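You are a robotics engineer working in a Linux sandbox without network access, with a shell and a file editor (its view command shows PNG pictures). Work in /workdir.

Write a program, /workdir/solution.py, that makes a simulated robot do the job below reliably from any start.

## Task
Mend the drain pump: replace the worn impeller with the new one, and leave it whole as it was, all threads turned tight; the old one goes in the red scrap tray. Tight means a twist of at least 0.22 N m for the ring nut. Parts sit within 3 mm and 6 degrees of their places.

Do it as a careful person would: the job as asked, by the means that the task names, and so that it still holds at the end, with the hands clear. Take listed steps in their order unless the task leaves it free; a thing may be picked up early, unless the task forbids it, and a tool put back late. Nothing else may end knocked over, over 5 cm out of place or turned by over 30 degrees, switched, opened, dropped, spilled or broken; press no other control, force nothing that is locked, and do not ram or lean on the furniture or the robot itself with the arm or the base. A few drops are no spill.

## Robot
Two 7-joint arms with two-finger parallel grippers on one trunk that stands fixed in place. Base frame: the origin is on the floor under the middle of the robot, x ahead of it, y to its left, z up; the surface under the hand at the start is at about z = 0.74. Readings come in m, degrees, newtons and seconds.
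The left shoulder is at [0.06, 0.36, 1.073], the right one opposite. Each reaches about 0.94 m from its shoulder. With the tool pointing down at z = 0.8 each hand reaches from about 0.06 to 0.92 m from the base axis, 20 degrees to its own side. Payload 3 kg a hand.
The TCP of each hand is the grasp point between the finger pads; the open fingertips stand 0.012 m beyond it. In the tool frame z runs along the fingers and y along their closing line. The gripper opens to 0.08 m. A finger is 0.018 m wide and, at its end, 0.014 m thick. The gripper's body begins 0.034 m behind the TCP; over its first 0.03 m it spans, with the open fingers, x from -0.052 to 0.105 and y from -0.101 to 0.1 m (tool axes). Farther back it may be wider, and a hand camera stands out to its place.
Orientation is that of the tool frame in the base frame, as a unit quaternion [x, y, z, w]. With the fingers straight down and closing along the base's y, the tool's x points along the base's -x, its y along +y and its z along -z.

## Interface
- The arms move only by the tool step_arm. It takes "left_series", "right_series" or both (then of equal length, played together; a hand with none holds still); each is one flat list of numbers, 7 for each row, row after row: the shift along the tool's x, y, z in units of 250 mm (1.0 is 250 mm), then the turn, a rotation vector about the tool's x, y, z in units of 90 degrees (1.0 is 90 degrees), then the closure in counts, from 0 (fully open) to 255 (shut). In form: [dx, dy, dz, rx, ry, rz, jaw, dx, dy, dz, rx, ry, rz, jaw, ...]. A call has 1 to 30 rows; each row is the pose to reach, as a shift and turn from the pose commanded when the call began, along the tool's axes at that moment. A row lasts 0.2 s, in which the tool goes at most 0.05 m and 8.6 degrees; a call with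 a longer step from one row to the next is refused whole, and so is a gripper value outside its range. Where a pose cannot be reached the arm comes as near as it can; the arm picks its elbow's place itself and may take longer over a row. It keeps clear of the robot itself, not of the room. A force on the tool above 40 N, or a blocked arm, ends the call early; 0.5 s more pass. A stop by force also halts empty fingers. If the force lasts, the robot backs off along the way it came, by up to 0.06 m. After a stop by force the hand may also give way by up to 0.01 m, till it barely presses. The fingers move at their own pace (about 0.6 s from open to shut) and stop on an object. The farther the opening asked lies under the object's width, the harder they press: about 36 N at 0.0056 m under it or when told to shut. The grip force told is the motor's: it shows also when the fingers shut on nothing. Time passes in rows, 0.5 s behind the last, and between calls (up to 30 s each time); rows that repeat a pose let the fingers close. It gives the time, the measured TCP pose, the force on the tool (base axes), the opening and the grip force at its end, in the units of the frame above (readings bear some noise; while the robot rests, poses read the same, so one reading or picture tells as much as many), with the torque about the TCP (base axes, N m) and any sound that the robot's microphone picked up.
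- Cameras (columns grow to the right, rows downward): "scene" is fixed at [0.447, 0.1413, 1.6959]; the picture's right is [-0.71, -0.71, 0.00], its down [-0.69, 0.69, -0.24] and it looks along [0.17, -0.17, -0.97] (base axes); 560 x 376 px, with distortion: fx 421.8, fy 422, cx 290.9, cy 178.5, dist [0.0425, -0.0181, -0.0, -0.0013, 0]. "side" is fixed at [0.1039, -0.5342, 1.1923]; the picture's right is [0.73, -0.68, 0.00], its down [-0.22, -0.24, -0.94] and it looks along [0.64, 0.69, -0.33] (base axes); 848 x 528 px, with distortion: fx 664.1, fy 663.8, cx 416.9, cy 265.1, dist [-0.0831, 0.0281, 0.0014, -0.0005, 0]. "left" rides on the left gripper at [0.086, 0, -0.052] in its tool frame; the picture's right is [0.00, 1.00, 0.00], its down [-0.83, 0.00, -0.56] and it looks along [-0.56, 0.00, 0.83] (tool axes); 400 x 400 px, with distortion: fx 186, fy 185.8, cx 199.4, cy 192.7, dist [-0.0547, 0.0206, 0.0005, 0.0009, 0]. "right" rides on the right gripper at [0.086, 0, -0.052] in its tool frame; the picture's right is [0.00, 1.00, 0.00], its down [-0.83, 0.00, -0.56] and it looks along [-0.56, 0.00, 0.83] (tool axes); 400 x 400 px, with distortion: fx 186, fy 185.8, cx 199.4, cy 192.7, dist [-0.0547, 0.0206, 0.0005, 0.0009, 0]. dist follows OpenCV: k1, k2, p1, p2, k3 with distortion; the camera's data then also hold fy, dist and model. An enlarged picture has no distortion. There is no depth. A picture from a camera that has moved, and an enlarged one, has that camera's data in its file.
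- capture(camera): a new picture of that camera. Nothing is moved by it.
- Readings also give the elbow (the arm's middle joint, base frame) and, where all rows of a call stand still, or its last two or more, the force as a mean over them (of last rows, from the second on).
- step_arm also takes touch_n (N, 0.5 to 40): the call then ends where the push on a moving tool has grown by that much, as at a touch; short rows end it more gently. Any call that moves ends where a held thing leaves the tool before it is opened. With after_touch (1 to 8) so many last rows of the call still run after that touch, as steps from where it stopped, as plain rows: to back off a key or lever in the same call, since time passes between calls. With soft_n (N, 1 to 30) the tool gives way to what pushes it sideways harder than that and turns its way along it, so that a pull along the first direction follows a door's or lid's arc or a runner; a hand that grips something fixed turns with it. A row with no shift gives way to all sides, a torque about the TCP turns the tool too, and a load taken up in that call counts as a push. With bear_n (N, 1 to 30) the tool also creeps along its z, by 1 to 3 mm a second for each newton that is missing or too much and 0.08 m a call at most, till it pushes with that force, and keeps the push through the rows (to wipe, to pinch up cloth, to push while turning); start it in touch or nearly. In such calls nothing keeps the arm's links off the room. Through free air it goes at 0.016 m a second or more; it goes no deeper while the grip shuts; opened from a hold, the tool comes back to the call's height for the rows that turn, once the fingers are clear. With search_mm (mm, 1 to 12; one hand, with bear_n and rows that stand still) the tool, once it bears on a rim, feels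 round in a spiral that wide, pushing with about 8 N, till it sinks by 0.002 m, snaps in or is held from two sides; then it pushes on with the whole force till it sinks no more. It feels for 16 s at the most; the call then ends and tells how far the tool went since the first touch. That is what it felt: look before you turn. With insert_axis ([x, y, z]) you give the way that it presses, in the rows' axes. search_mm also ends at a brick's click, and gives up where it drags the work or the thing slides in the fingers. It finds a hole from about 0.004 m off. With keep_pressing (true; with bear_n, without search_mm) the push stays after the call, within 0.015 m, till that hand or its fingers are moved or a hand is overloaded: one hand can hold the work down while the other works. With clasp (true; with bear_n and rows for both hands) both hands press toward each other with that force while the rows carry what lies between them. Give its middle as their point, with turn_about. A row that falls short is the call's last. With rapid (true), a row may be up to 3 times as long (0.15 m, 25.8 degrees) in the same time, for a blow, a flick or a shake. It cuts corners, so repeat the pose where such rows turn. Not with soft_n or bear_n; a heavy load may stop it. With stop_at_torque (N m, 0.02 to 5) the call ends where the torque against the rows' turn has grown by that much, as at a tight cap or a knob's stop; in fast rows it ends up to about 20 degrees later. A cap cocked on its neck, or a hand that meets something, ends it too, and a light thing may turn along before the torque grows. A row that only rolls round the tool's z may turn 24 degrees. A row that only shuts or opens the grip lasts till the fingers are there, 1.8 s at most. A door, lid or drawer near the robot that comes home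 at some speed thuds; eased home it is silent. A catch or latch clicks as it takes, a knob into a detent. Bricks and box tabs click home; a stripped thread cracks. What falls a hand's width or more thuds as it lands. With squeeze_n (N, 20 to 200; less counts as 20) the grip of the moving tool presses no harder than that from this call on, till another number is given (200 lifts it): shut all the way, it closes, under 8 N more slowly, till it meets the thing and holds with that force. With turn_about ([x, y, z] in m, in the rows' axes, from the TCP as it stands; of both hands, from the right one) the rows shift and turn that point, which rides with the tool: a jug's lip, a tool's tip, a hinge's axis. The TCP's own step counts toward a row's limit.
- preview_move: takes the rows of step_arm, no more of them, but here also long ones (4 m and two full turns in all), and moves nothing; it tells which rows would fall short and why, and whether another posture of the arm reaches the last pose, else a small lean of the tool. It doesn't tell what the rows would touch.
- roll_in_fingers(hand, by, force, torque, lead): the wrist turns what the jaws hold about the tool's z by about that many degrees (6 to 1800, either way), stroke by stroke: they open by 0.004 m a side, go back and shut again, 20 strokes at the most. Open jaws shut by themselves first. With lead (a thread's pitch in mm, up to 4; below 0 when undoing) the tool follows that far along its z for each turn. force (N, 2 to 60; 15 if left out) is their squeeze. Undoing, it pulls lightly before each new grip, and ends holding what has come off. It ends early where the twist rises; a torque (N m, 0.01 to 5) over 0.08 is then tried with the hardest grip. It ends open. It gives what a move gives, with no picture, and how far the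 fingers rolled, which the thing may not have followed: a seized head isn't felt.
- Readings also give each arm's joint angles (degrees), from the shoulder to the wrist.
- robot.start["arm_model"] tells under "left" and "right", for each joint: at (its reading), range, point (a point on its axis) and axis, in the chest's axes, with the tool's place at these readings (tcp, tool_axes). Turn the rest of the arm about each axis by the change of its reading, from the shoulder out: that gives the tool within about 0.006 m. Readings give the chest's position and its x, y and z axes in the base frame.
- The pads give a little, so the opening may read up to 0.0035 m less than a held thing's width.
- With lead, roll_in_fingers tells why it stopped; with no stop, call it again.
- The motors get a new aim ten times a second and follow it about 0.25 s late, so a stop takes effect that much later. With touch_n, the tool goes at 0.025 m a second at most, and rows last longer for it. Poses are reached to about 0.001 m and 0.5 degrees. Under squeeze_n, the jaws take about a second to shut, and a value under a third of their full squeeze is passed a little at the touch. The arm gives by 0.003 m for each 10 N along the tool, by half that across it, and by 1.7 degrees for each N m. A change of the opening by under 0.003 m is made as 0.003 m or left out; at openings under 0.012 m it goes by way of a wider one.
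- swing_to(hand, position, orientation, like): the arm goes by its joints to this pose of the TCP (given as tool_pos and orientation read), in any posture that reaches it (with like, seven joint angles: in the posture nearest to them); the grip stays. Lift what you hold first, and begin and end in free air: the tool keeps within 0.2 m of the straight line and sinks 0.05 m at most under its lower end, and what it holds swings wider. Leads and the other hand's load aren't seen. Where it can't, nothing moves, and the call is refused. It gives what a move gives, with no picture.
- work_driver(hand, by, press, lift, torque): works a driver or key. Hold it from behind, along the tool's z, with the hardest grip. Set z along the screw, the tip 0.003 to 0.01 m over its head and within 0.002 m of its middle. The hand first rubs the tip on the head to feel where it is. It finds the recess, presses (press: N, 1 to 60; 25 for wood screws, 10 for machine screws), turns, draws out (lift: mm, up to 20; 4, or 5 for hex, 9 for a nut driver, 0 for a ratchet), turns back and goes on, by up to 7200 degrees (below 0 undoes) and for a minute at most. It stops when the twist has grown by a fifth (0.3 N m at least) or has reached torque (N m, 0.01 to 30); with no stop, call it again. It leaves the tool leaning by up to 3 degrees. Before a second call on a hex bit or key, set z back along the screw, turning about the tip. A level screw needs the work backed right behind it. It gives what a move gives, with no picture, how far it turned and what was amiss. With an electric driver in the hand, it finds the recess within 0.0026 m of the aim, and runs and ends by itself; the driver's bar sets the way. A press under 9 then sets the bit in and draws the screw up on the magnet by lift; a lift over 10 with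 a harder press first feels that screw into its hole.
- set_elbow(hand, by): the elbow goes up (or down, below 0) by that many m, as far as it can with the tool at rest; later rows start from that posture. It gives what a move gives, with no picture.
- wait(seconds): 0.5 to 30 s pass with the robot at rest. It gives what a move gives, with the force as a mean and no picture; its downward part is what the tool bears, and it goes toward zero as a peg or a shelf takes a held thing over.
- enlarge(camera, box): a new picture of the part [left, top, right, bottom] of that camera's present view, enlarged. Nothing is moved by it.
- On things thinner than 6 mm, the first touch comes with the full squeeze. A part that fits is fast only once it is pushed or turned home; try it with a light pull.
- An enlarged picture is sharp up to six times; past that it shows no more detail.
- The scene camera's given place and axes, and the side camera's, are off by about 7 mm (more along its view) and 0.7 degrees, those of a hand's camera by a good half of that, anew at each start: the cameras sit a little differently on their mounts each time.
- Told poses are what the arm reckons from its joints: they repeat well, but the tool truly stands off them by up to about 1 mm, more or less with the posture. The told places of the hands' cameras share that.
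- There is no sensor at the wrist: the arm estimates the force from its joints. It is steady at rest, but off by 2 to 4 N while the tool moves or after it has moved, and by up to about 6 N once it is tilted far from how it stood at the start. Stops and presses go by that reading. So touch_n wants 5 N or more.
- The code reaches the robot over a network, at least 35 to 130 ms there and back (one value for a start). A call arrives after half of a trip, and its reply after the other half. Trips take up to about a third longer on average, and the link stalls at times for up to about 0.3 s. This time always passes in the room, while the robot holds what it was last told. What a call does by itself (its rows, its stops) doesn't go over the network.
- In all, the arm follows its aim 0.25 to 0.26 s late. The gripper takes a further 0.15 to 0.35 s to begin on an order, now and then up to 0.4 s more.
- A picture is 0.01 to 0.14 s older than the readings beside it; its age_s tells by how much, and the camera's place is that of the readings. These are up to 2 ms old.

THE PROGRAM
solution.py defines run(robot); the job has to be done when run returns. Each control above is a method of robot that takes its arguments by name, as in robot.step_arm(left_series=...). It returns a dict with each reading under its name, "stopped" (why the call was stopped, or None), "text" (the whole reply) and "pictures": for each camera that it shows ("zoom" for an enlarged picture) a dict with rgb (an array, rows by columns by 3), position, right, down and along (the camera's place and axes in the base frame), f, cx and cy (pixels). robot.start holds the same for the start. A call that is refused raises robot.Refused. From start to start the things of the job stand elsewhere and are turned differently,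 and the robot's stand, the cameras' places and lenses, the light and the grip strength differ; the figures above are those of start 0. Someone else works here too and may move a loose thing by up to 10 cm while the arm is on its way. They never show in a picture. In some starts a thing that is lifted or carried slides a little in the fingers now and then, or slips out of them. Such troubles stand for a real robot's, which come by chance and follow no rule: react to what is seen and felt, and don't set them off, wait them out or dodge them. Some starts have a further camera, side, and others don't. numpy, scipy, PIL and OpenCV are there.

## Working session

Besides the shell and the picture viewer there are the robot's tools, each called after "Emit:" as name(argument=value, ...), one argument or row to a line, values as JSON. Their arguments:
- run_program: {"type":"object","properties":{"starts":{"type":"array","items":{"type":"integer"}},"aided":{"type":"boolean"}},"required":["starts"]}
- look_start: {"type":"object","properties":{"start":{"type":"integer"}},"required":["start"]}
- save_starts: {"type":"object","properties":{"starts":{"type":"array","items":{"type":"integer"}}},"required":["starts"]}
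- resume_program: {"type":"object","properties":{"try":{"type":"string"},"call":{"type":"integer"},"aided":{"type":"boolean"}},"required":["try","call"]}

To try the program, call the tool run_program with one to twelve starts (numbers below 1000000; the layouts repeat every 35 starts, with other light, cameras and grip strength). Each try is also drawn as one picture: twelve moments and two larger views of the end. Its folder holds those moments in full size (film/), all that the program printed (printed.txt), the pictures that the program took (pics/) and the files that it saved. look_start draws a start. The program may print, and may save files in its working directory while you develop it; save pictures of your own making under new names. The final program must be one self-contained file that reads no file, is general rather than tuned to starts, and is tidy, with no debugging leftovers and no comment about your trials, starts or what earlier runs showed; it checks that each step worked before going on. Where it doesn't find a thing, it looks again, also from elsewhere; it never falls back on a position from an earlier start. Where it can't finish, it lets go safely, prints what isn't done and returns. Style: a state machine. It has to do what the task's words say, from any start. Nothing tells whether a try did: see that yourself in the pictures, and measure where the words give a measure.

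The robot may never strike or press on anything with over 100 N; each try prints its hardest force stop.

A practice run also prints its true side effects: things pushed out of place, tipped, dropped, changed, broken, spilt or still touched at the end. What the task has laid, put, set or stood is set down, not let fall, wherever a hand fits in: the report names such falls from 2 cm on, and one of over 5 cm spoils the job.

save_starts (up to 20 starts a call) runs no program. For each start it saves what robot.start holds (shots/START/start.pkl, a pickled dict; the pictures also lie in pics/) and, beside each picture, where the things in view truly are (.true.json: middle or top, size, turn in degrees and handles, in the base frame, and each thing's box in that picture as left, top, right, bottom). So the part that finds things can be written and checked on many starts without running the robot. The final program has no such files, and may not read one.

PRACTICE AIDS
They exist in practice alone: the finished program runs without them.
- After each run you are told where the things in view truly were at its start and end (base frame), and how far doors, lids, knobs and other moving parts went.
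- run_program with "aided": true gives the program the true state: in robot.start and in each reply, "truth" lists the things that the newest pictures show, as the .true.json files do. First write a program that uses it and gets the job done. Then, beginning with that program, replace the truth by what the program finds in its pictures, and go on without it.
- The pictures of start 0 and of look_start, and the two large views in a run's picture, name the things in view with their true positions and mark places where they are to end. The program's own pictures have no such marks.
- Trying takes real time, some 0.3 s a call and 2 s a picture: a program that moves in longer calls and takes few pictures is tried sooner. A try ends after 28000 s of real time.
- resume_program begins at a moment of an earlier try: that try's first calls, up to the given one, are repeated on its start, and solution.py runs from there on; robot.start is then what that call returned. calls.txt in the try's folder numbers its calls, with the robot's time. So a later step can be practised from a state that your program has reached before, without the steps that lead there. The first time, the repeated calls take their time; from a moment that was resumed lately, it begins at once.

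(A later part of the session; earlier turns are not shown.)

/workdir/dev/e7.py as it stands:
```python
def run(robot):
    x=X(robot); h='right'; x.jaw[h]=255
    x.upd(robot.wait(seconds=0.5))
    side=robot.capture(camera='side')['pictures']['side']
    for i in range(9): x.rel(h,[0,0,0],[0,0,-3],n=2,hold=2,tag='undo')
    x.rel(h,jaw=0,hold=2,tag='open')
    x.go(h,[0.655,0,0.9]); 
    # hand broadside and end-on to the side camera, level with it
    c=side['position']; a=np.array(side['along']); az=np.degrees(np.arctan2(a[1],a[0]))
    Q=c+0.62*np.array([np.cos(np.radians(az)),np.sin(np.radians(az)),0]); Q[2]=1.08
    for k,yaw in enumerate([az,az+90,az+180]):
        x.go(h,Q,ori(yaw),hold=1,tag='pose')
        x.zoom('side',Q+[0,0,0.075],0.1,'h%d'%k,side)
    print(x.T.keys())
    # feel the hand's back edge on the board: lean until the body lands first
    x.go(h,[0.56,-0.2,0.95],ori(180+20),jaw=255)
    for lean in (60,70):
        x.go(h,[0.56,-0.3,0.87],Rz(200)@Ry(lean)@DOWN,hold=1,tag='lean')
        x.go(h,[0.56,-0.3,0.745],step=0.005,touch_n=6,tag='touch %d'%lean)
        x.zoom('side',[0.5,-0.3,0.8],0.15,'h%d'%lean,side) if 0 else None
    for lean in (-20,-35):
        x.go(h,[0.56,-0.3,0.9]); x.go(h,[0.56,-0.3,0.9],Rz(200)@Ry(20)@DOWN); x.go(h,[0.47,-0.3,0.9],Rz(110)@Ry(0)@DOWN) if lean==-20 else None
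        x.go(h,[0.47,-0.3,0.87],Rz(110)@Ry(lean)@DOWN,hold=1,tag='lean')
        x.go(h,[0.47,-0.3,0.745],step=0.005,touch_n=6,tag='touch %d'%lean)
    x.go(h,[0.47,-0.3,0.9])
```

View /workdir/v/a.png

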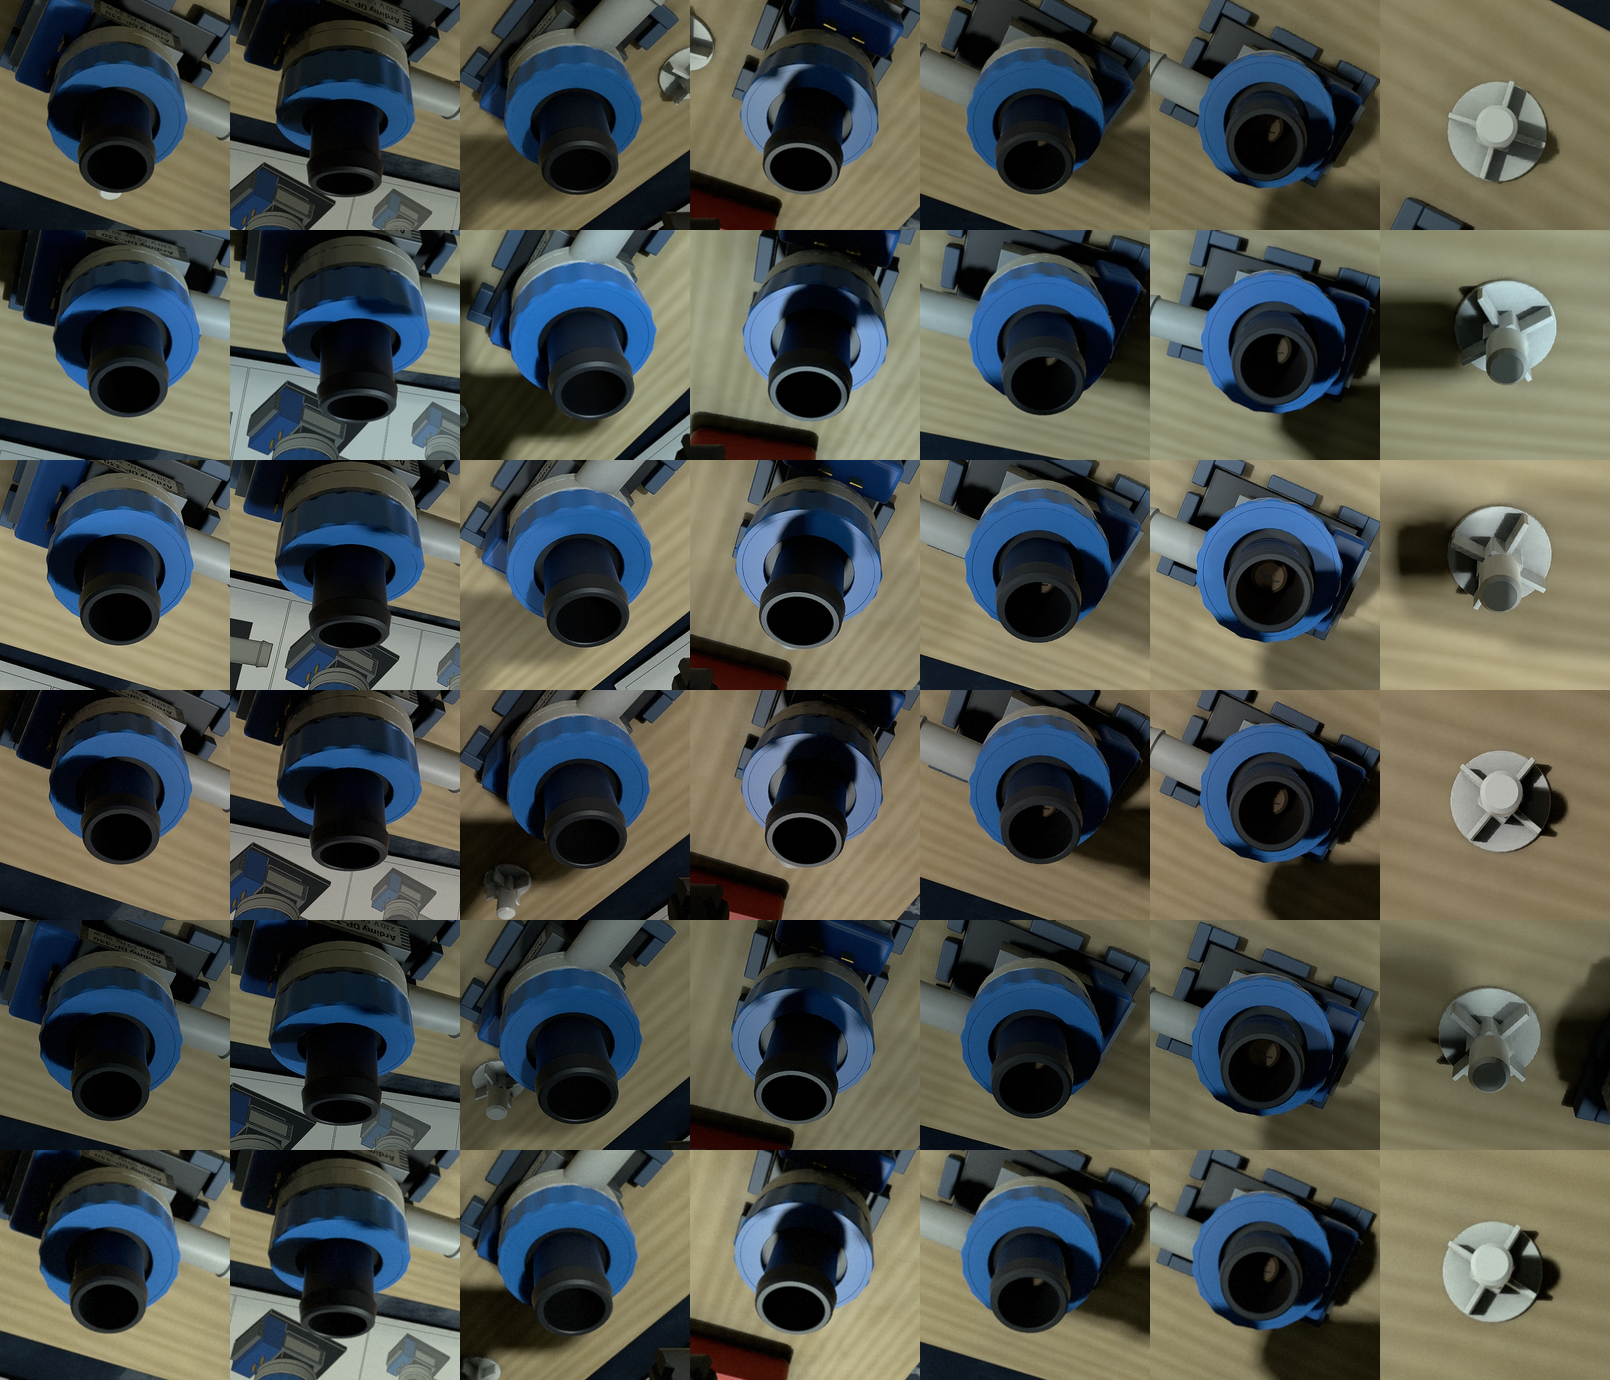

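View /workdir/v/b.png

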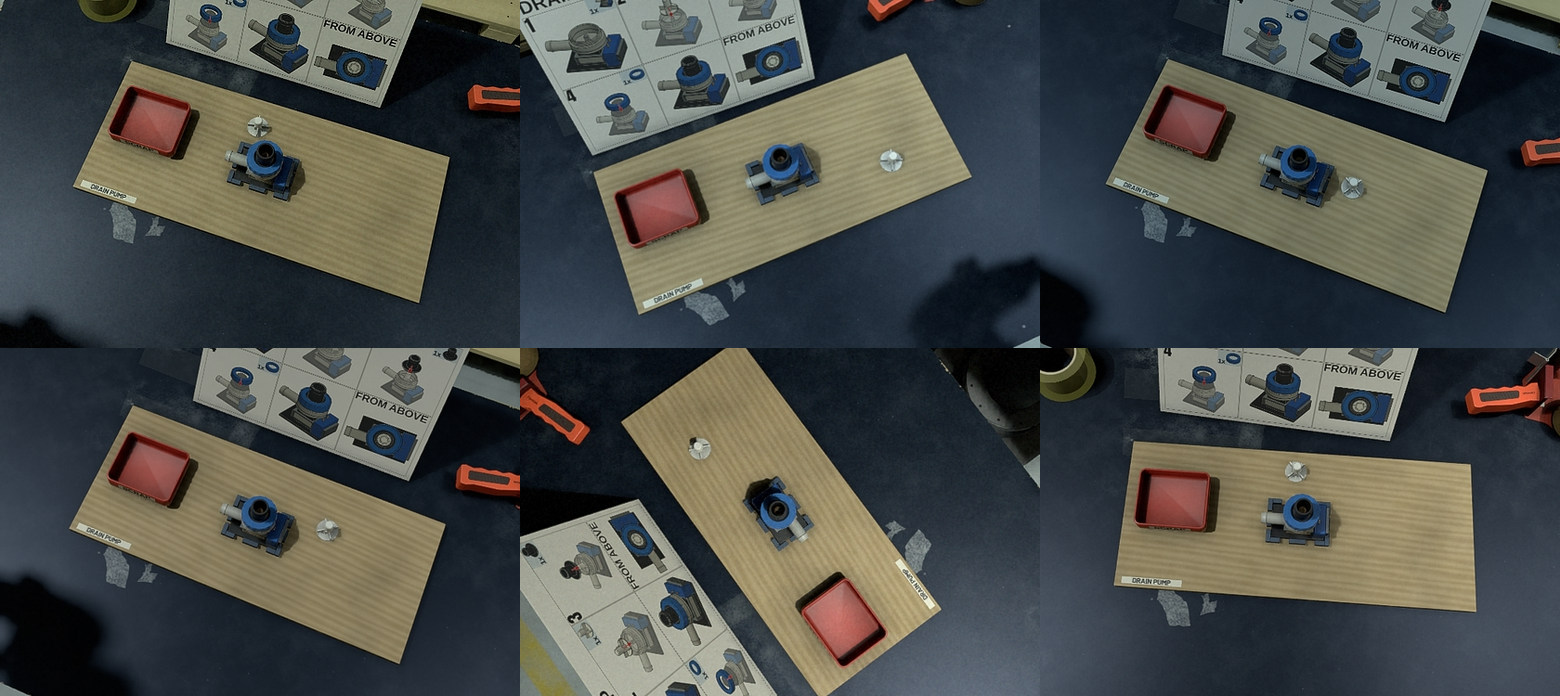

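```bash
mkdir -p /workdir/src && cd /workdir && cat > src/10_head.py <<'E'
"""Mend the drain pump: swap the worn impeller for the new one and close the pump tight.

The overhead camera finds the board and what lies on it.  A hand camera, calibrated on the
pump, places each part by fitting its edges, on the board, in the fingers and on the pump.
A state machine takes the pump apart and builds it up again, and checks every step.

Lengths are in metres and angles in degrees; only the tables of shapes are in millimetres.
"""
import itertools
from collections import Counter, namedtuple

import cv2
import numpy as np
from scipy import ndimage
from scipy.spatial.transform import Rotation

MM = 0.001
UP = np.array([0.0, 0.0, 1.0])

E
cat > src/20_geom.py <<'E'

# ---------------------------------------------------------------- geometry

def turn(vector):
    """Rotation matrix of a rotation vector."""
    return Rotation.from_rotvec(np.asarray(vector, float), degrees=True).as_matrix()


def turn_vector(matrix):
    return Rotation.from_matrix(matrix).as_rotvec(degrees=True)


def unit(vectors):
    return vectors / (np.linalg.norm(vectors, axis=-1, keepdims=True) + 1e-12)


def heading(degrees):
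    return np.array([np.cos(np.radians(degrees)), np.sin(np.radians(degrees)), 0.0])


def bearing(vector):
    return np.degrees(np.arctan2(vector[1], vector[0]))


def wrap(angle, period=360.0):
    return (angle + period / 2) % period - period / 2


def at_height(point, z):
    return np.array([point[0], point[1], z])


def flat_distance(a, b):
    return float(np.hypot(a[0] - b[0], a[1] - b[1]))


class Pose:
    """A rigid placement: origin p and axes R."""

    def __init__(self, p, R=None):
        self.p = np.array(p, float)
        self.R = np.eye(3) if R is None else np.array(R, float)

    def __matmul__(self, other):
        return Pose(self.p + self.R @ other.p, self.R @ other.R)

    def inverse(self):
        return Pose(-self.R.T @ self.p, self.R.T)

    def to_world(self, points):
        return np.asarray(points) @ self.R.T + self.p

    def to_local(self, points):
        return (np.asarray(points) - self.p) @ self.R

    def shifted(self, shift):
        return Pose(self.p + shift, self.R)

    @property
    def tilt(self):
        return np.degrees(np.arccos(np.clip(self.R[2, 2], -1, 1)))

    @property
    def yaw(self):
        return bearing(self.R[:, 0])


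def upright(point, yaw=0.0):
    return Pose(point, turn([0, 0, yaw]))

E
cat > src/30_shape.py <<'E'

# ---------------------------------------------------------------- shapes

class Shape:
    """A turned part: its section (radius, height), its sharp rings and outer walls, and any boxes on it."""

    CELL = 0.2

    def __init__(self, section, rings, walls, boxes=()):
        self.section = np.array(section, float) * MM
        self.rings = np.array(rings, float).reshape(-1, 2) * MM
        self.walls = np.array(walls, float).reshape(-1, 4) * MM
        self.boxes = np.array(boxes, float).reshape(-1, 2, 3) * MM
        self.radius = self.section[:, 0].max()
        self.bottom, self.top = self.section[:, 1].min(), self.section[:, 1].max()
        self.middle = np.array([0, 0, (self.bottom + self.top) / 2])
        self.size = np.hypot(self.radius, (self.top - self.bottom) / 2)
        cells = np.round((self.section - [0, self.bottom]) / (self.CELL * MM)).astype(np.int32) + [0, 2]
        cells[self.section[:, 0] == 0, 0] = -5
        filled = np.zeros((cells[:, 1].max() + 3, cells[:, 0].max() + 3), np.uint8)
        self.filled = cv2.erode(cv2.fillPoly(filled, [cells], 1), np.ones((5, 5), np.uint8)) > 0

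    def contains(self, points):
        column = (np.hypot(points[..., 0], points[..., 1]) / (self.CELL * MM) + 0.5).astype(int)
        row = ((points[..., 2] - self.bottom) / (self.CELL * MM) + 2.5).astype(int)
        inside = self.filled[row.clip(0, self.filled.shape[0] - 1), column.clip(0, self.filled.shape[1] - 1)]
        for low, high in self.boxes:
            inside = inside | ((points > low + 0.3 * MM) & (points < high - 0.3 * MM)).all(-1)
        return inside

    def edges(self, eye, spacing):
        """Points and tangents of the edges that an eye may see, all in the part's own axes."""
        points, tangents, lines = [], [], []
        for radius, z in self.rings:
            angle = np.linspace(0, 2 * np.pi, max(8, int(2 * np.pi * radius / spacing)), endpoint=False)
            cos, sin = np.cos(angle), np.sin(angle)
            points.append(np.stack([radius * cos, radius * sin, np.full_like(cos, z)], 1))
            tangents.append(np.stack([-sin, cos, 0 * cos], 1))
        for r0, z0, r1, z1 in self.walls:
            graze = (r0 + (r1 - r0) / (z1 - z0) * (eye[2] - z0)) / max(np.hypot(eye[0], eye[1]), 1e-6)
            if abs(graze) < 1:
                for side in (-1, 1):
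                    out = heading(bearing(eye) + side * np.degrees(np.arccos(graze)))
                    lines.append((r0 * out + z0 * UP, r1 * out + z1 * UP))
        for box in self.boxes:
            corners = np.array(list(itertools.product(*box.T)))
            lines += [(corners[i], corners[i | bit]) for bit in (1, 2, 4) for i in range(8) if not i & bit]
        for a, b in lines:
            count = int(np.linalg.norm(b - a) / spacing)
            if count > 2:
                points.append(a + (b - a) * ((np.arange(count) + 0.5) / count)[:, None])
                tangents.append(np.tile(unit(b - a), (count, 1)))
        return np.concatenate(points), np.concatenate(tangents)


class Fingers:
    """The two fingers at a given opening, in the tool's axes, as something that hides edges."""

    def __init__(self, width):
        self.half = width / 2

    def contains(self, points):
        out = np.abs(points[..., 1]) - self.half
        bulge = np.clip(-points[..., 2] - 0.007, 0, 0.016)
        return (np.abs(points[..., 0]) < 0.012) & (points[..., 2] < 0.014) & (out > -0.001) & (out < 0.017 + bulge)

E
cat > src/40_see.py <<'E'

# ---------------------------------------------------------------- pictures and edge fitting

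class View:
    """A picture with its camera; mount is the camera's true place relative to its told one."""

    def __init__(self, picture, mount=None):
        self.rgb = picture["rgb"]
        axes = np.stack([picture["right"], picture["down"], picture["along"]], 1)
        self.told = Pose(picture["position"], Rotation.from_matrix(axes).as_matrix())
        self.camera = self.told @ mount if mount else self.told
        self.f, self.centre = picture["f"], np.array([picture["cx"], picture["cy"]])
        self.dist = np.array(picture.get("dist", np.zeros(5)), float)
        self.blockers = []
        self._gradient = None

    def project(self, points, camera=None):
        local = (camera or self.camera).to_local(points)
        xy = local[..., :2] / np.maximum(local[..., 2:], 0.005)
        r2 = np.minimum((xy ** 2).sum(-1, keepdims=True), 4.0)
        return self.centre + self.f * xy * (1 + self.dist[0] * r2 + self.dist[1] * r2 ** 2)

    def on_level(self, pixel, z):
        """Where the ray through a pixel meets the height z."""
        ray = self.camera.R @ np.append((np.asarray(pixel) - self.centre) / self.f, 1)
        return self.camera.p + ray * (z - self.camera.p[2]) / ray[2]

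    def scale(self, point):
        """Pixels to the metre at a point."""
        return self.f / max(self.camera.to_local(point)[2], 0.02)

    def shows(self, pixels, margin=3):
        return ((pixels >= margin) & (pixels < np.array(self.rgb.shape[1::-1]) - margin)).all(-1)

    def sample(self, image, pixels):
        pixels = np.asarray(pixels, np.float32)
        return cv2.remap(image, pixels[..., 0], pixels[..., 1], cv2.INTER_LINEAR, borderMode=cv2.BORDER_REPLICATE)

    @property
    def gradient(self):
        """Slopes of log brightness and of two log colour ratios, to the right and downward."""
        if self._gradient is None:
            red, green, blue = cv2.split(np.log(cv2.GaussianBlur(self.rgb.astype(np.float32), (0, 0), 1.0) + 10))
            tones = cv2.merge([(red + green + blue) / 3, 1.2 * (blue - red), 1.2 * (green - (red + blue) / 2)])
            self._gradient = [cv2.Sobel(tones, cv2.CV_32F, dx, 1 - dx, scale=1 / 8) for dx in (1, 0)]
        return self._gradient

    def strength(self, right, down, normal):
        """From 0 to 1, how much slopes look like an edge with this normal; and the slope across that edge."""
        across = np.linalg.norm(right * normal[..., :1] + down * normal[..., 1:], axis=-1)
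        along = np.linalg.norm(down * normal[..., :1] - right * normal[..., 1:], axis=-1)
        straight = np.clip(1 - 3 * (along / (across + 1e-6)) ** 2, 0, 1)
        return straight * across ** 2 / (across ** 2 + 0.025 ** 2), across


Edges = namedtuple("Edges", "points pixels normals")
Fit = namedtuple("Fit", "pose match mount")


def visible_edges(view, shape, pose, spacing=1.0 * MM):
    """The shape's edges that are in the picture and hidden neither by itself nor by the view's blockers."""
    points, tangents = shape.edges(pose.to_local(view.camera.p), spacing)
    world = pose.to_world(points)
    rays = world[:, None] + unit(view.camera.p - world)[:, None] * np.geomspace(0.6 * MM, 0.06, 48)[:, None]
    pixels = view.project(world)
    seen = view.shows(pixels)
    for body, place in [(shape, pose)] + view.blockers:
        seen[seen] = ~body.contains(place.to_local(rays[seen])).any(1)
    direction = unit(view.project(world + 0.1 * MM * tangents @ pose.R.T) - pixels)
    return Edges(points[seen], pixels[seen], direction[seen][:, ::-1] * [1, -1])


def edge_peaks(view, edges, reach):
    """Along each edge point's normal: the offsets in pixels, and the strengths, of the picture's edges."""
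    steps = np.arange(-reach - 1, reach + 2.0)
    tangents = edges.normals[:, ::-1] * [-1, 1]
    line = edges.pixels[:, None] + steps[:, None] * edges.normals[:, None]
    right, down = (np.mean([view.sample(g, line + k * tangents[:, None]) for k in (-2, 0, 2)], 0) for g in view.gradient)
    strength, slope = view.strength(right, down, edges.normals[:, None])
    before, here, after = slope[:, :-2], slope[:, 1:-1], slope[:, 2:]
    peak = (here > before) & (here >= after)
    offset = steps[1:-1] + peak * 0.5 * (before - after) / np.minimum(before - 2 * here + after, -1e-9)
    return offset, strength[:, 1:-1] * peak


def match_of(view, shape, pose):
    """From 0 to 1, how well the picture bears out the shape's edges."""
    edges = visible_edges(view, shape, pose)
    if len(edges.points) < 20:
        return 0.0
    offset, strength = edge_peaks(view, edges, 4)
    slack = max(1.0, 0.35 * MM * view.scale(pose.p))
    return float((strength * np.exp(-0.5 * (offset / slack) ** 2)).max(1).mean())


def edge_maps(view, blur):
    """For twelve directions of the normal, how near each pixel is to an edge of that direction."""
    right, down = view.gradient
    grid = np.stack(np.meshgrid(*(np.arange(n, dtype=np.float32) for n in view.rgb.shape[1::-1])), -1)
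    maps = []
    for k in range(12):
        normal = heading(15 * k)[:2].astype(np.float32)
        strength, slope = view.strength(right, down, normal)
        peak = (slope > view.sample(slope, grid - normal)) & (slope >= view.sample(slope, grid + normal))
        spread = cv2.GaussianBlur((strength * peak).astype(np.float32), (0, 0), blur)
        maps.append(np.minimum(spread * blur * 2.5, 1))
    return maps


def search(view, shape, guesses, reach, count=3):
    """Slide each guessed pose over its level, as far as reach, and give the likeliest placements."""
    scale = view.scale(guesses[0].p)
    maps = edge_maps(view, max(1.2, 0.7 * MM * scale))
    span = int(reach * scale) + 1
    maps = [np.pad(m, span) for m in maps]
    found = []
    for guess in guesses:
        edges = visible_edges(view, shape, guess, 1.5 * MM)
        if len(edges.points) < 15:
            continue
        votes = np.zeros((2 * span + 1,) * 2, np.float32)
        sectors = np.round(np.degrees(np.arctan2(edges.normals[:, 1], edges.normals[:, 0])) / 15).astype(int) % 12
        for (u, v), sector in zip(np.round(edges.pixels).astype(int), sectors):
            votes += maps[sector][v:v + 2 * span + 1, u:u + 2 * span + 1]
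        row, column = np.unravel_index(votes.argmax(), votes.shape)
        middle = guess.to_world(shape.middle)
        moved = view.on_level(view.project(middle) + [column - span, row - span], middle[2])
        found.append((votes.max() / len(sectors), guess.shifted(moved - middle)))
    return [pose for _, pose in sorted(found, key=lambda f: -f[0])[:count]]


def refine(views, shape, pose, freedom, frame=None, mount=None, mount_freedom=(0,) * 6, start=1.5 * MM):
    """Pull the shape's edges onto those of the pictures.

    freedom tells how far the part may shift along and turn about the axes of frame (0: not at all);
    mount_freedom does so for the camera on its mount.
    """
    frame = frame or Pose(pose.p)
    spread = np.array([*freedom, *mount_freedom], float)
    free = np.flatnonzero(spread)

    def placed(x):
        full = np.zeros(12)
        full[free] = x * spread[free]
        part = frame @ Pose(full[:3], turn(full[3:6])) @ frame.inverse() @ pose
        return part, mount and mount @ Pose(full[6:9], turn(full[9:]))

    def offsets(x, sets):
        part, moved = placed(x)
        return np.concatenate([
            ((view.project(part.to_world(e.points), moved and view.told @ moved) - e.pixels) * e.normals).sum(1)
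            for view, e in sets])

    x = np.zeros(len(free))
    for window in np.geomspace(start, 0.3 * MM, 4):
        part, moved = placed(x)
        for view in views if moved else ():
            view.camera = view.told @ moved
        sets = [(view, visible_edges(view, shape, part)) for view in views]
        sets = [(view, edges) for view, edges in sets if len(edges.points) >= 20]
        if not sets:
            return Fit(pose, 0.0, mount)
        width = max(1.0, window * np.mean([view.scale(part.p) for view, _ in sets]))
        where, strength = map(np.concatenate, zip(*(edge_peaks(view, e, int(3 * width)) for view, e in sets)))
        jacobian = np.stack([offsets(x + 1e-3 * step, sets) / 1e-3 for step in np.eye(len(x))], 1)
        change = np.zeros(len(x))
        for _ in range(8):
            pull = strength * np.exp(-0.5 * ((where - (jacobian @ change)[:, None]) / width) ** 2)
            total = pull.sum(1)
            aim = (pull * where).sum(1) / (total + 1e-9)
            weighted = jacobian.T * (total / (total + 0.3)) / (2 * width) ** 2
            change = np.linalg.solve(weighted @ jacobian + np.eye(len(x)), weighted @ aim - x)
        x = x + change
    part, moved = placed(x)
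    for view in views if moved else ():
        view.camera = view.told @ moved
    return Fit(part, float(np.mean([match_of(view, shape, part) for view in views])), moved)

E
cat > src/35_parts.py <<'E'

BOARD_Z = 0.754
PUMP = Shape([(0,-25),(29,-25),(29,-9),(29,-8),(29.2,6),(28.5,7),(17,7),(17,3),(14,3),(14,27),(15,27),(14,34),(11.5,34),(11.5,3),(0,3)],
   rings=[(29,-8),(29,6.5),(17,7),(15,27),(13.5,34),(11.5,34)], walls=[(29,-8,29,6),(14,3,14,27)])
E
cat > dev/t.py <<'E'
import glob,pickle,sys,time
exec(''.join(open(f).read() for f in sorted(glob.glob('/workdir/src/[1-4]*.py'))))
np.set_printoptions(precision=4,suppress=True,linewidth=170)
def load(f,mount=None,hand='right'):
    p,r,T=pickle.load(open(f,'rb')); v=View(p,mount); v.T=T; v.r=r
    v.tool=Pose(r[hand+'_tool_pos'],Rotation.from_quat(r[hand+'_orientation']).as_matrix())
    if p['rgb'].shape[0]==400: v.blockers=[(Fingers(r[hand+'_grip_width']),v.tool)]
    return v
def draw(v,bodies,k=2,gamma=0.6):
    im=cv2.resize((255*(v.rgb/255.)**gamma).astype(np.uint8),None,fx=k,fy=k,interpolation=cv2.INTER_CUBIC)
    for s,p in bodies:
        for u in visible_edges(v,s,p).pixels: cv2.circle(im,tuple(np.round(((u+.5)*k-.5)*16).astype(int)),14,(255,40,0),-1,cv2.LINE_AA,4)
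    return im
def sheet(ims,cols,f='/workdir/v/a.png',w=None):
    if w: ims=[cv2.resize(i,(w,int(i.shape[0]*w/i.shape[1])),interpolation=cv2.INTER_AREA) for i in ims]
    h=max(i.shape[0] for i in ims); w=max(i.shape[1] for i in ims)
    W=np.zeros((h*((len(ims)+cols-1)//cols),w*cols,3),np.uint8)
    for k,i in enumerate(ims): W[h*(k//cols):h*(k//cols)+i.shape[0],w*(k%cols):w*(k%cols)+i.shape[1]]=i
    cv2.imwrite(f,W[...,::-1])
def tomo(items,rs,zs):
    "items: (view,pose); edge score of circles about the axis"
    H=np.zeros((len(zs),len(rs)))
    for v,pose in items:
        a=np.linspace(0,2*np.pi,90,endpoint=False)
        c=np.stack([np.cos(a),np.sin(a),0*a],1); t=np.stack([-np.sin(a),np.cos(a),0*a],1)
        for i,z in enumerate(zs):
            P=pose.to_world(rs[:,None,None]*MM*c+z*MM*UP); px=v.project(P); d=unit(v.project(P+1e-4*t@pose.R.T)-px); n=d[...,::-1]*[1,-1]
            g=[[v.sample(q,px+k*n) for q in v.gradient] for k in (-1,0,1)]
            s=[v.strength(*q,n) for q in g]
            H[i]+=(s[1][0]*(s[1][1]>=s[0][1])*(s[1][1]>=s[2][1])*v.shows(px)).mean(1)
    return H/len(items)
def peaks(H,rs,zs,n=14):
    Hs=ndimage.gaussian_filter(H,1); m=(Hs==ndimage.maximum_filter(Hs,7))
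    L=sorted([(Hs[i,j],rs[j],zs[i]) for i,j in zip(*np.nonzero(m))],reverse=True)[:n]
    print('  '.join('(%.1f,%.1f):%.2f'%(r,z,h) for h,r,z in L))
def heat(H,k=4): 
    return cv2.applyColorMap(cv2.resize((255*H/H.max()).astype(np.uint8)[::-1],None,fx=k,fy=k),cv2.COLORMAP_INFERNO)[...,::-1]
def calib(vs,P,shape):
    est=[]
    for v in vs:
        g=search(v,shape,[Pose(P)],0.012,1)[0]; f=refine([v],shape,g,[.003,.003,.003,0,0,0]); est.append(f.pose.p)
    # linear start: P_i = P - Rcam_i t
    A=np.concatenate([np.hstack([np.eye(3),-v.told.R]) for v in vs]+[np.hstack([np.zeros((3,3)),np.eye(3)*.1])]); b=np.concatenate(est+[np.zeros(3)])
    s=np.linalg.lstsq(A,b,rcond=None)[0]
    return refine(vs,shape,Pose(s[:3]),[.003,.003,.003,0,0,0],mount=Pose(s[3:]),mount_freedom=[.003]*3+[.5]*3)
E
cat > dev/c1.py <<'E'
exec(open('/workdir/dev/t.py').read())
items=[];ims=[];M={}
for d in sorted(glob.glob('/workdir/runs/011_*')):
    vs=[load(f'{d}/p{k}.pkl') for k in range(6)]
    P=at_height(vs[0].T['ring nut']['centre'],0.820); t=time.time()
    f=calib(vs,P,PUMP); M[d]=(f.mount.p,f.mount.R)
    print(d[-8:],(f.pose.p-P)*1e3,'%.2f'%f.match,f.mount.p*1e3,turn_vector(f.mount.R),'%.1fs'%(time.time()-t))
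    items+=[(v,f.pose) for v in vs]
    if not ims: ims=[draw(v,[(PUMP,f.pose)]) for v in vs[1:6:2]]
pickle.dump(M,open('/workdir/dev/mounts.pkl','wb'))
rs=np.arange(9,32,.2); zs=np.arange(-28,37,.2)
H=tomo(items[::2][:18]+items[1::2][:12],rs,zs); peaks(H,rs,zs)
sheet([cv2.resize(heat(H),None,fx=.6,fy=.6)]+ims[:2],3,w=None)
E
python3 dev/c1.py
```

```text
1_start1 [ 0.389  -0.7649  0.2467] 0.54 [ 1.4821 -5.835  -5.3551] [-1.0704 -0.4851  0.4889] 1.5s
_start13 [-0.27   -0.6392 -1.2849] 0.57 [ 2.1127 -6.9134  0.6408] [-0.4758 -0.153   0.3456] 1.4s
_start16 [0.5791 0.1659 0.8896] 0.56 [ 1.2389  3.3985 -0.3189] [ 0.9114 -0.409  -0.044 ] 1.4s
_start19 [ 0.297  -0.9369 -1.1052] 0.54 [-0.7459 -1.3738  1.0018] [-0.9781 -0.6418 -0.1676] 1.4s
_start24 [ 0.1145  0.5345 -0.0403] 0.55 [ 1.9545 -3.2838 -2.3406] [-0.6751 -0.3284  0.5964] 1.4s
_start26 [ 0.5072 -0.2639  0.7989] 0.50 [ 3.1295 -0.7254 -4.0479] [-0.7816 -0.1945 -0.4123] 1.6s
_start29 [ 0.466   0.5187 -0.3481] 0.49 [ 0.2129 -2.9966 -0.4906] [-0.3168  0.058  -0.3737] 1.6s
1_start3 [-0.1031 -0.2592 -0.3666] 0.51 [-2.6733 -2.4099  2.3399] [-1.0313 -0.1574  0.4004] 1.6s
1_start6 [-0.3046  0.6751  0.4786] 0.55 [-0.3629  1.0782  2.8045] [-0.4213 -0.2269  0.298 ] 1.7s
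1_start8 [-1.0521 -0.3537  0.7821] 0.55 [-1.3017  2.2587 -1.8191] [-0.983  -0.1215  0.3619] 1.6s
(11.0,34.0):0.22  (14.0,33.0):0.22  (13.2,34.2):0.20  (17.8,7.2):0.18  (28.6,7.4):0.18  (26.4,7.4):0.17  (14.0,4.2):0.14  (29.2,-7.4):0.13  (15.0,27.2):0.13  (28.8,-24.6):0.11  (27.6,4.8):0.10  (26.8,10.2):0.09  (28.2,-11.0):0.09  (14.8,30.6):0.09
```

```bash
cd /workdir; ls; ls src dev runs; cat src/10_head.py src/20_geom.py src/30_shape.py src/35_parts.py
```

```text
__pycache__
dev
pics
runs
shots
solution.py
src
start0
tab.py
v
dev:
c1.py
e1.py
e2.py
e3.py
e4.py
e5.py
e6.py
e7.py
e8.py
mont.py
mounts.pkl
t.py
xlib.py

runs:
003_start0
004_start0
005_start0
006_start0
007_start0
008_start0
009_start0
010_start0
011_start1
011_start13
011_start16
011_start19
011_start24
011_start26
011_start29
011_start3
011_start6
011_start8

src:
10_head.py
20_geom.py
30_shape.py
35_parts.py
40_see.py
"""Mend the drain pump: swap the worn impeller for the new one and close the pump tight.

The overhead camera finds the board and what lies on it.  A hand camera, calibrated on the
pump, places each part by fitting its edges, on the board, in the fingers and on the pump.
A state machine takes the pump apart and builds it up again, and checks every step.

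Lengths are in metres and angles in degrees; only the tables of shapes are in millimetres.
"""
import itertools
from collections import Counter, namedtuple

import cv2
import numpy as np
from scipy import ndimage
from scipy.spatial.transform import Rotation

MM = 0.001
UP = np.array([0.0, 0.0, 1.0])


# ---------------------------------------------------------------- geometry

def turn(vector):
    """Rotation matrix of a rotation vector."""
    return Rotation.from_rotvec(np.asarray(vector, float), degrees=True).as_matrix()


def turn_vector(matrix):
    return Rotation.from_matrix(matrix).as_rotvec(degrees=True)


def unit(vectors):
    return vectors / (np.linalg.norm(vectors, axis=-1, keepdims=True) + 1e-12)


def heading(degrees):
    return np.array([np.cos(np.radians(degrees)), np.sin(np.radians(degrees)), 0.0])


def bearing(vector):
    return np.degrees(np.arctan2(vector[1], vector[0]))


def wrap(angle, period=360.0):
    return (angle + period / 2) % period - period / 2


def at_height(point, z):
    return np.array([point[0], point[1], z])


def flat_distance(a, b):
    return float(np.hypot(a[0] - b[0], a[1] - b[1]))


class Pose:
    """A rigid placement: origin p and axes R."""

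    def __init__(self, p, R=None):
        self.p = np.array(p, float)
        self.R = np.eye(3) if R is None else np.array(R, float)

    def __matmul__(self, other):
        return Pose(self.p + self.R @ other.p, self.R @ other.R)

    def inverse(self):
        return Pose(-self.R.T @ self.p, self.R.T)

    def to_world(self, points):
        return np.asarray(points) @ self.R.T + self.p

    def to_local(self, points):
        return (np.asarray(points) - self.p) @ self.R

    def shifted(self, shift):
        return Pose(self.p + shift, self.R)

    @property
    def tilt(self):
        return np.degrees(np.arccos(np.clip(self.R[2, 2], -1, 1)))

    @property
    def yaw(self):
        return bearing(self.R[:, 0])


def upright(point, yaw=0.0):
    return Pose(point, turn([0, 0, yaw]))


# ---------------------------------------------------------------- shapes

class Shape:
    """A turned part: its section (radius, height), its sharp rings and outer walls, and any boxes on it."""

    CELL = 0.2

    def __init__(self, section, rings, walls, boxes=()):
        self.section = np.array(section, float) * MM
        self.rings = np.array(rings, float).reshape(-1, 2) * MM
        self.walls = np.array(walls, float).reshape(-1, 4) * MM
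        self.boxes = np.array(boxes, float).reshape(-1, 2, 3) * MM
        self.radius = self.section[:, 0].max()
        self.bottom, self.top = self.section[:, 1].min(), self.section[:, 1].max()
        self.middle = np.array([0, 0, (self.bottom + self.top) / 2])
        self.size = np.hypot(self.radius, (self.top - self.bottom) / 2)
        cells = np.round((self.section - [0, self.bottom]) / (self.CELL * MM)).astype(np.int32) + [0, 2]
        cells[self.section[:, 0] == 0, 0] = -5
        filled = np.zeros((cells[:, 1].max() + 3, cells[:, 0].max() + 3), np.uint8)
        self.filled = cv2.erode(cv2.fillPoly(filled, [cells], 1), np.ones((5, 5), np.uint8)) > 0

    def contains(self, points):
        column = (np.hypot(points[..., 0], points[..., 1]) / (self.CELL * MM) + 0.5).astype(int)
        row = ((points[..., 2] - self.bottom) / (self.CELL * MM) + 2.5).astype(int)
        inside = self.filled[row.clip(0, self.filled.shape[0] - 1), column.clip(0, self.filled.shape[1] - 1)]
        for low, high in self.boxes:
            inside = inside | ((points > low + 0.3 * MM) & (points < high - 0.3 * MM)).all(-1)
        return inside

    def edges(self, eye, spacing):
        """Points and tangents of the edges that an eye may see, all in the part's own axes."""
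        points, tangents, lines = [], [], []
        for radius, z in self.rings:
            angle = np.linspace(0, 2 * np.pi, max(8, int(2 * np.pi * radius / spacing)), endpoint=False)
            cos, sin = np.cos(angle), np.sin(angle)
            points.append(np.stack([radius * cos, radius * sin, np.full_like(cos, z)], 1))
            tangents.append(np.stack([-sin, cos, 0 * cos], 1))
        for r0, z0, r1, z1 in self.walls:
            graze = (r0 + (r1 - r0) / (z1 - z0) * (eye[2] - z0)) / max(np.hypot(eye[0], eye[1]), 1e-6)
            if abs(graze) < 1:
                for side in (-1, 1):
                    out = heading(bearing(eye) + side * np.degrees(np.arccos(graze)))
                    lines.append((r0 * out + z0 * UP, r1 * out + z1 * UP))
        for box in self.boxes:
            corners = np.array(list(itertools.product(*box.T)))
            lines += [(corners[i], corners[i | bit]) for bit in (1, 2, 4) for i in range(8) if not i & bit]
        for a, b in lines:
            count = int(np.linalg.norm(b - a) / spacing)
            if count > 2:
                points.append(a + (b - a) * ((np.arange(count) + 0.5) / count)[:, None])
                tangents.append(np.tile(unit(b - a), (count, 1)))
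        return np.concatenate(points), np.concatenate(tangents)


class Fingers:
    """The two fingers at a given opening, in the tool's axes, as something that hides edges."""

    def __init__(self, width):
        self.half = width / 2

    def contains(self, points):
        out = np.abs(points[..., 1]) - self.half
        bulge = np.clip(-points[..., 2] - 0.007, 0, 0.016)
        return (np.abs(points[..., 0]) < 0.012) & (points[..., 2] < 0.014) & (out > -0.001) & (out < 0.017 + bulge)


BOARD_Z = 0.754
PUMP = Shape([(0,-25),(29,-25),(29,-9),(29,-8),(29.2,6),(28.5,7),(17,7),(17,3),(14,3),(14,27),(15,27),(14,34),(11.5,34),(11.5,3),(0,3)],
   rings=[(29,-8),(29,6.5),(17,7),(15,27),(13.5,34),(11.5,34)], walls=[(29,-8,29,6),(14,3,14,27)])
```

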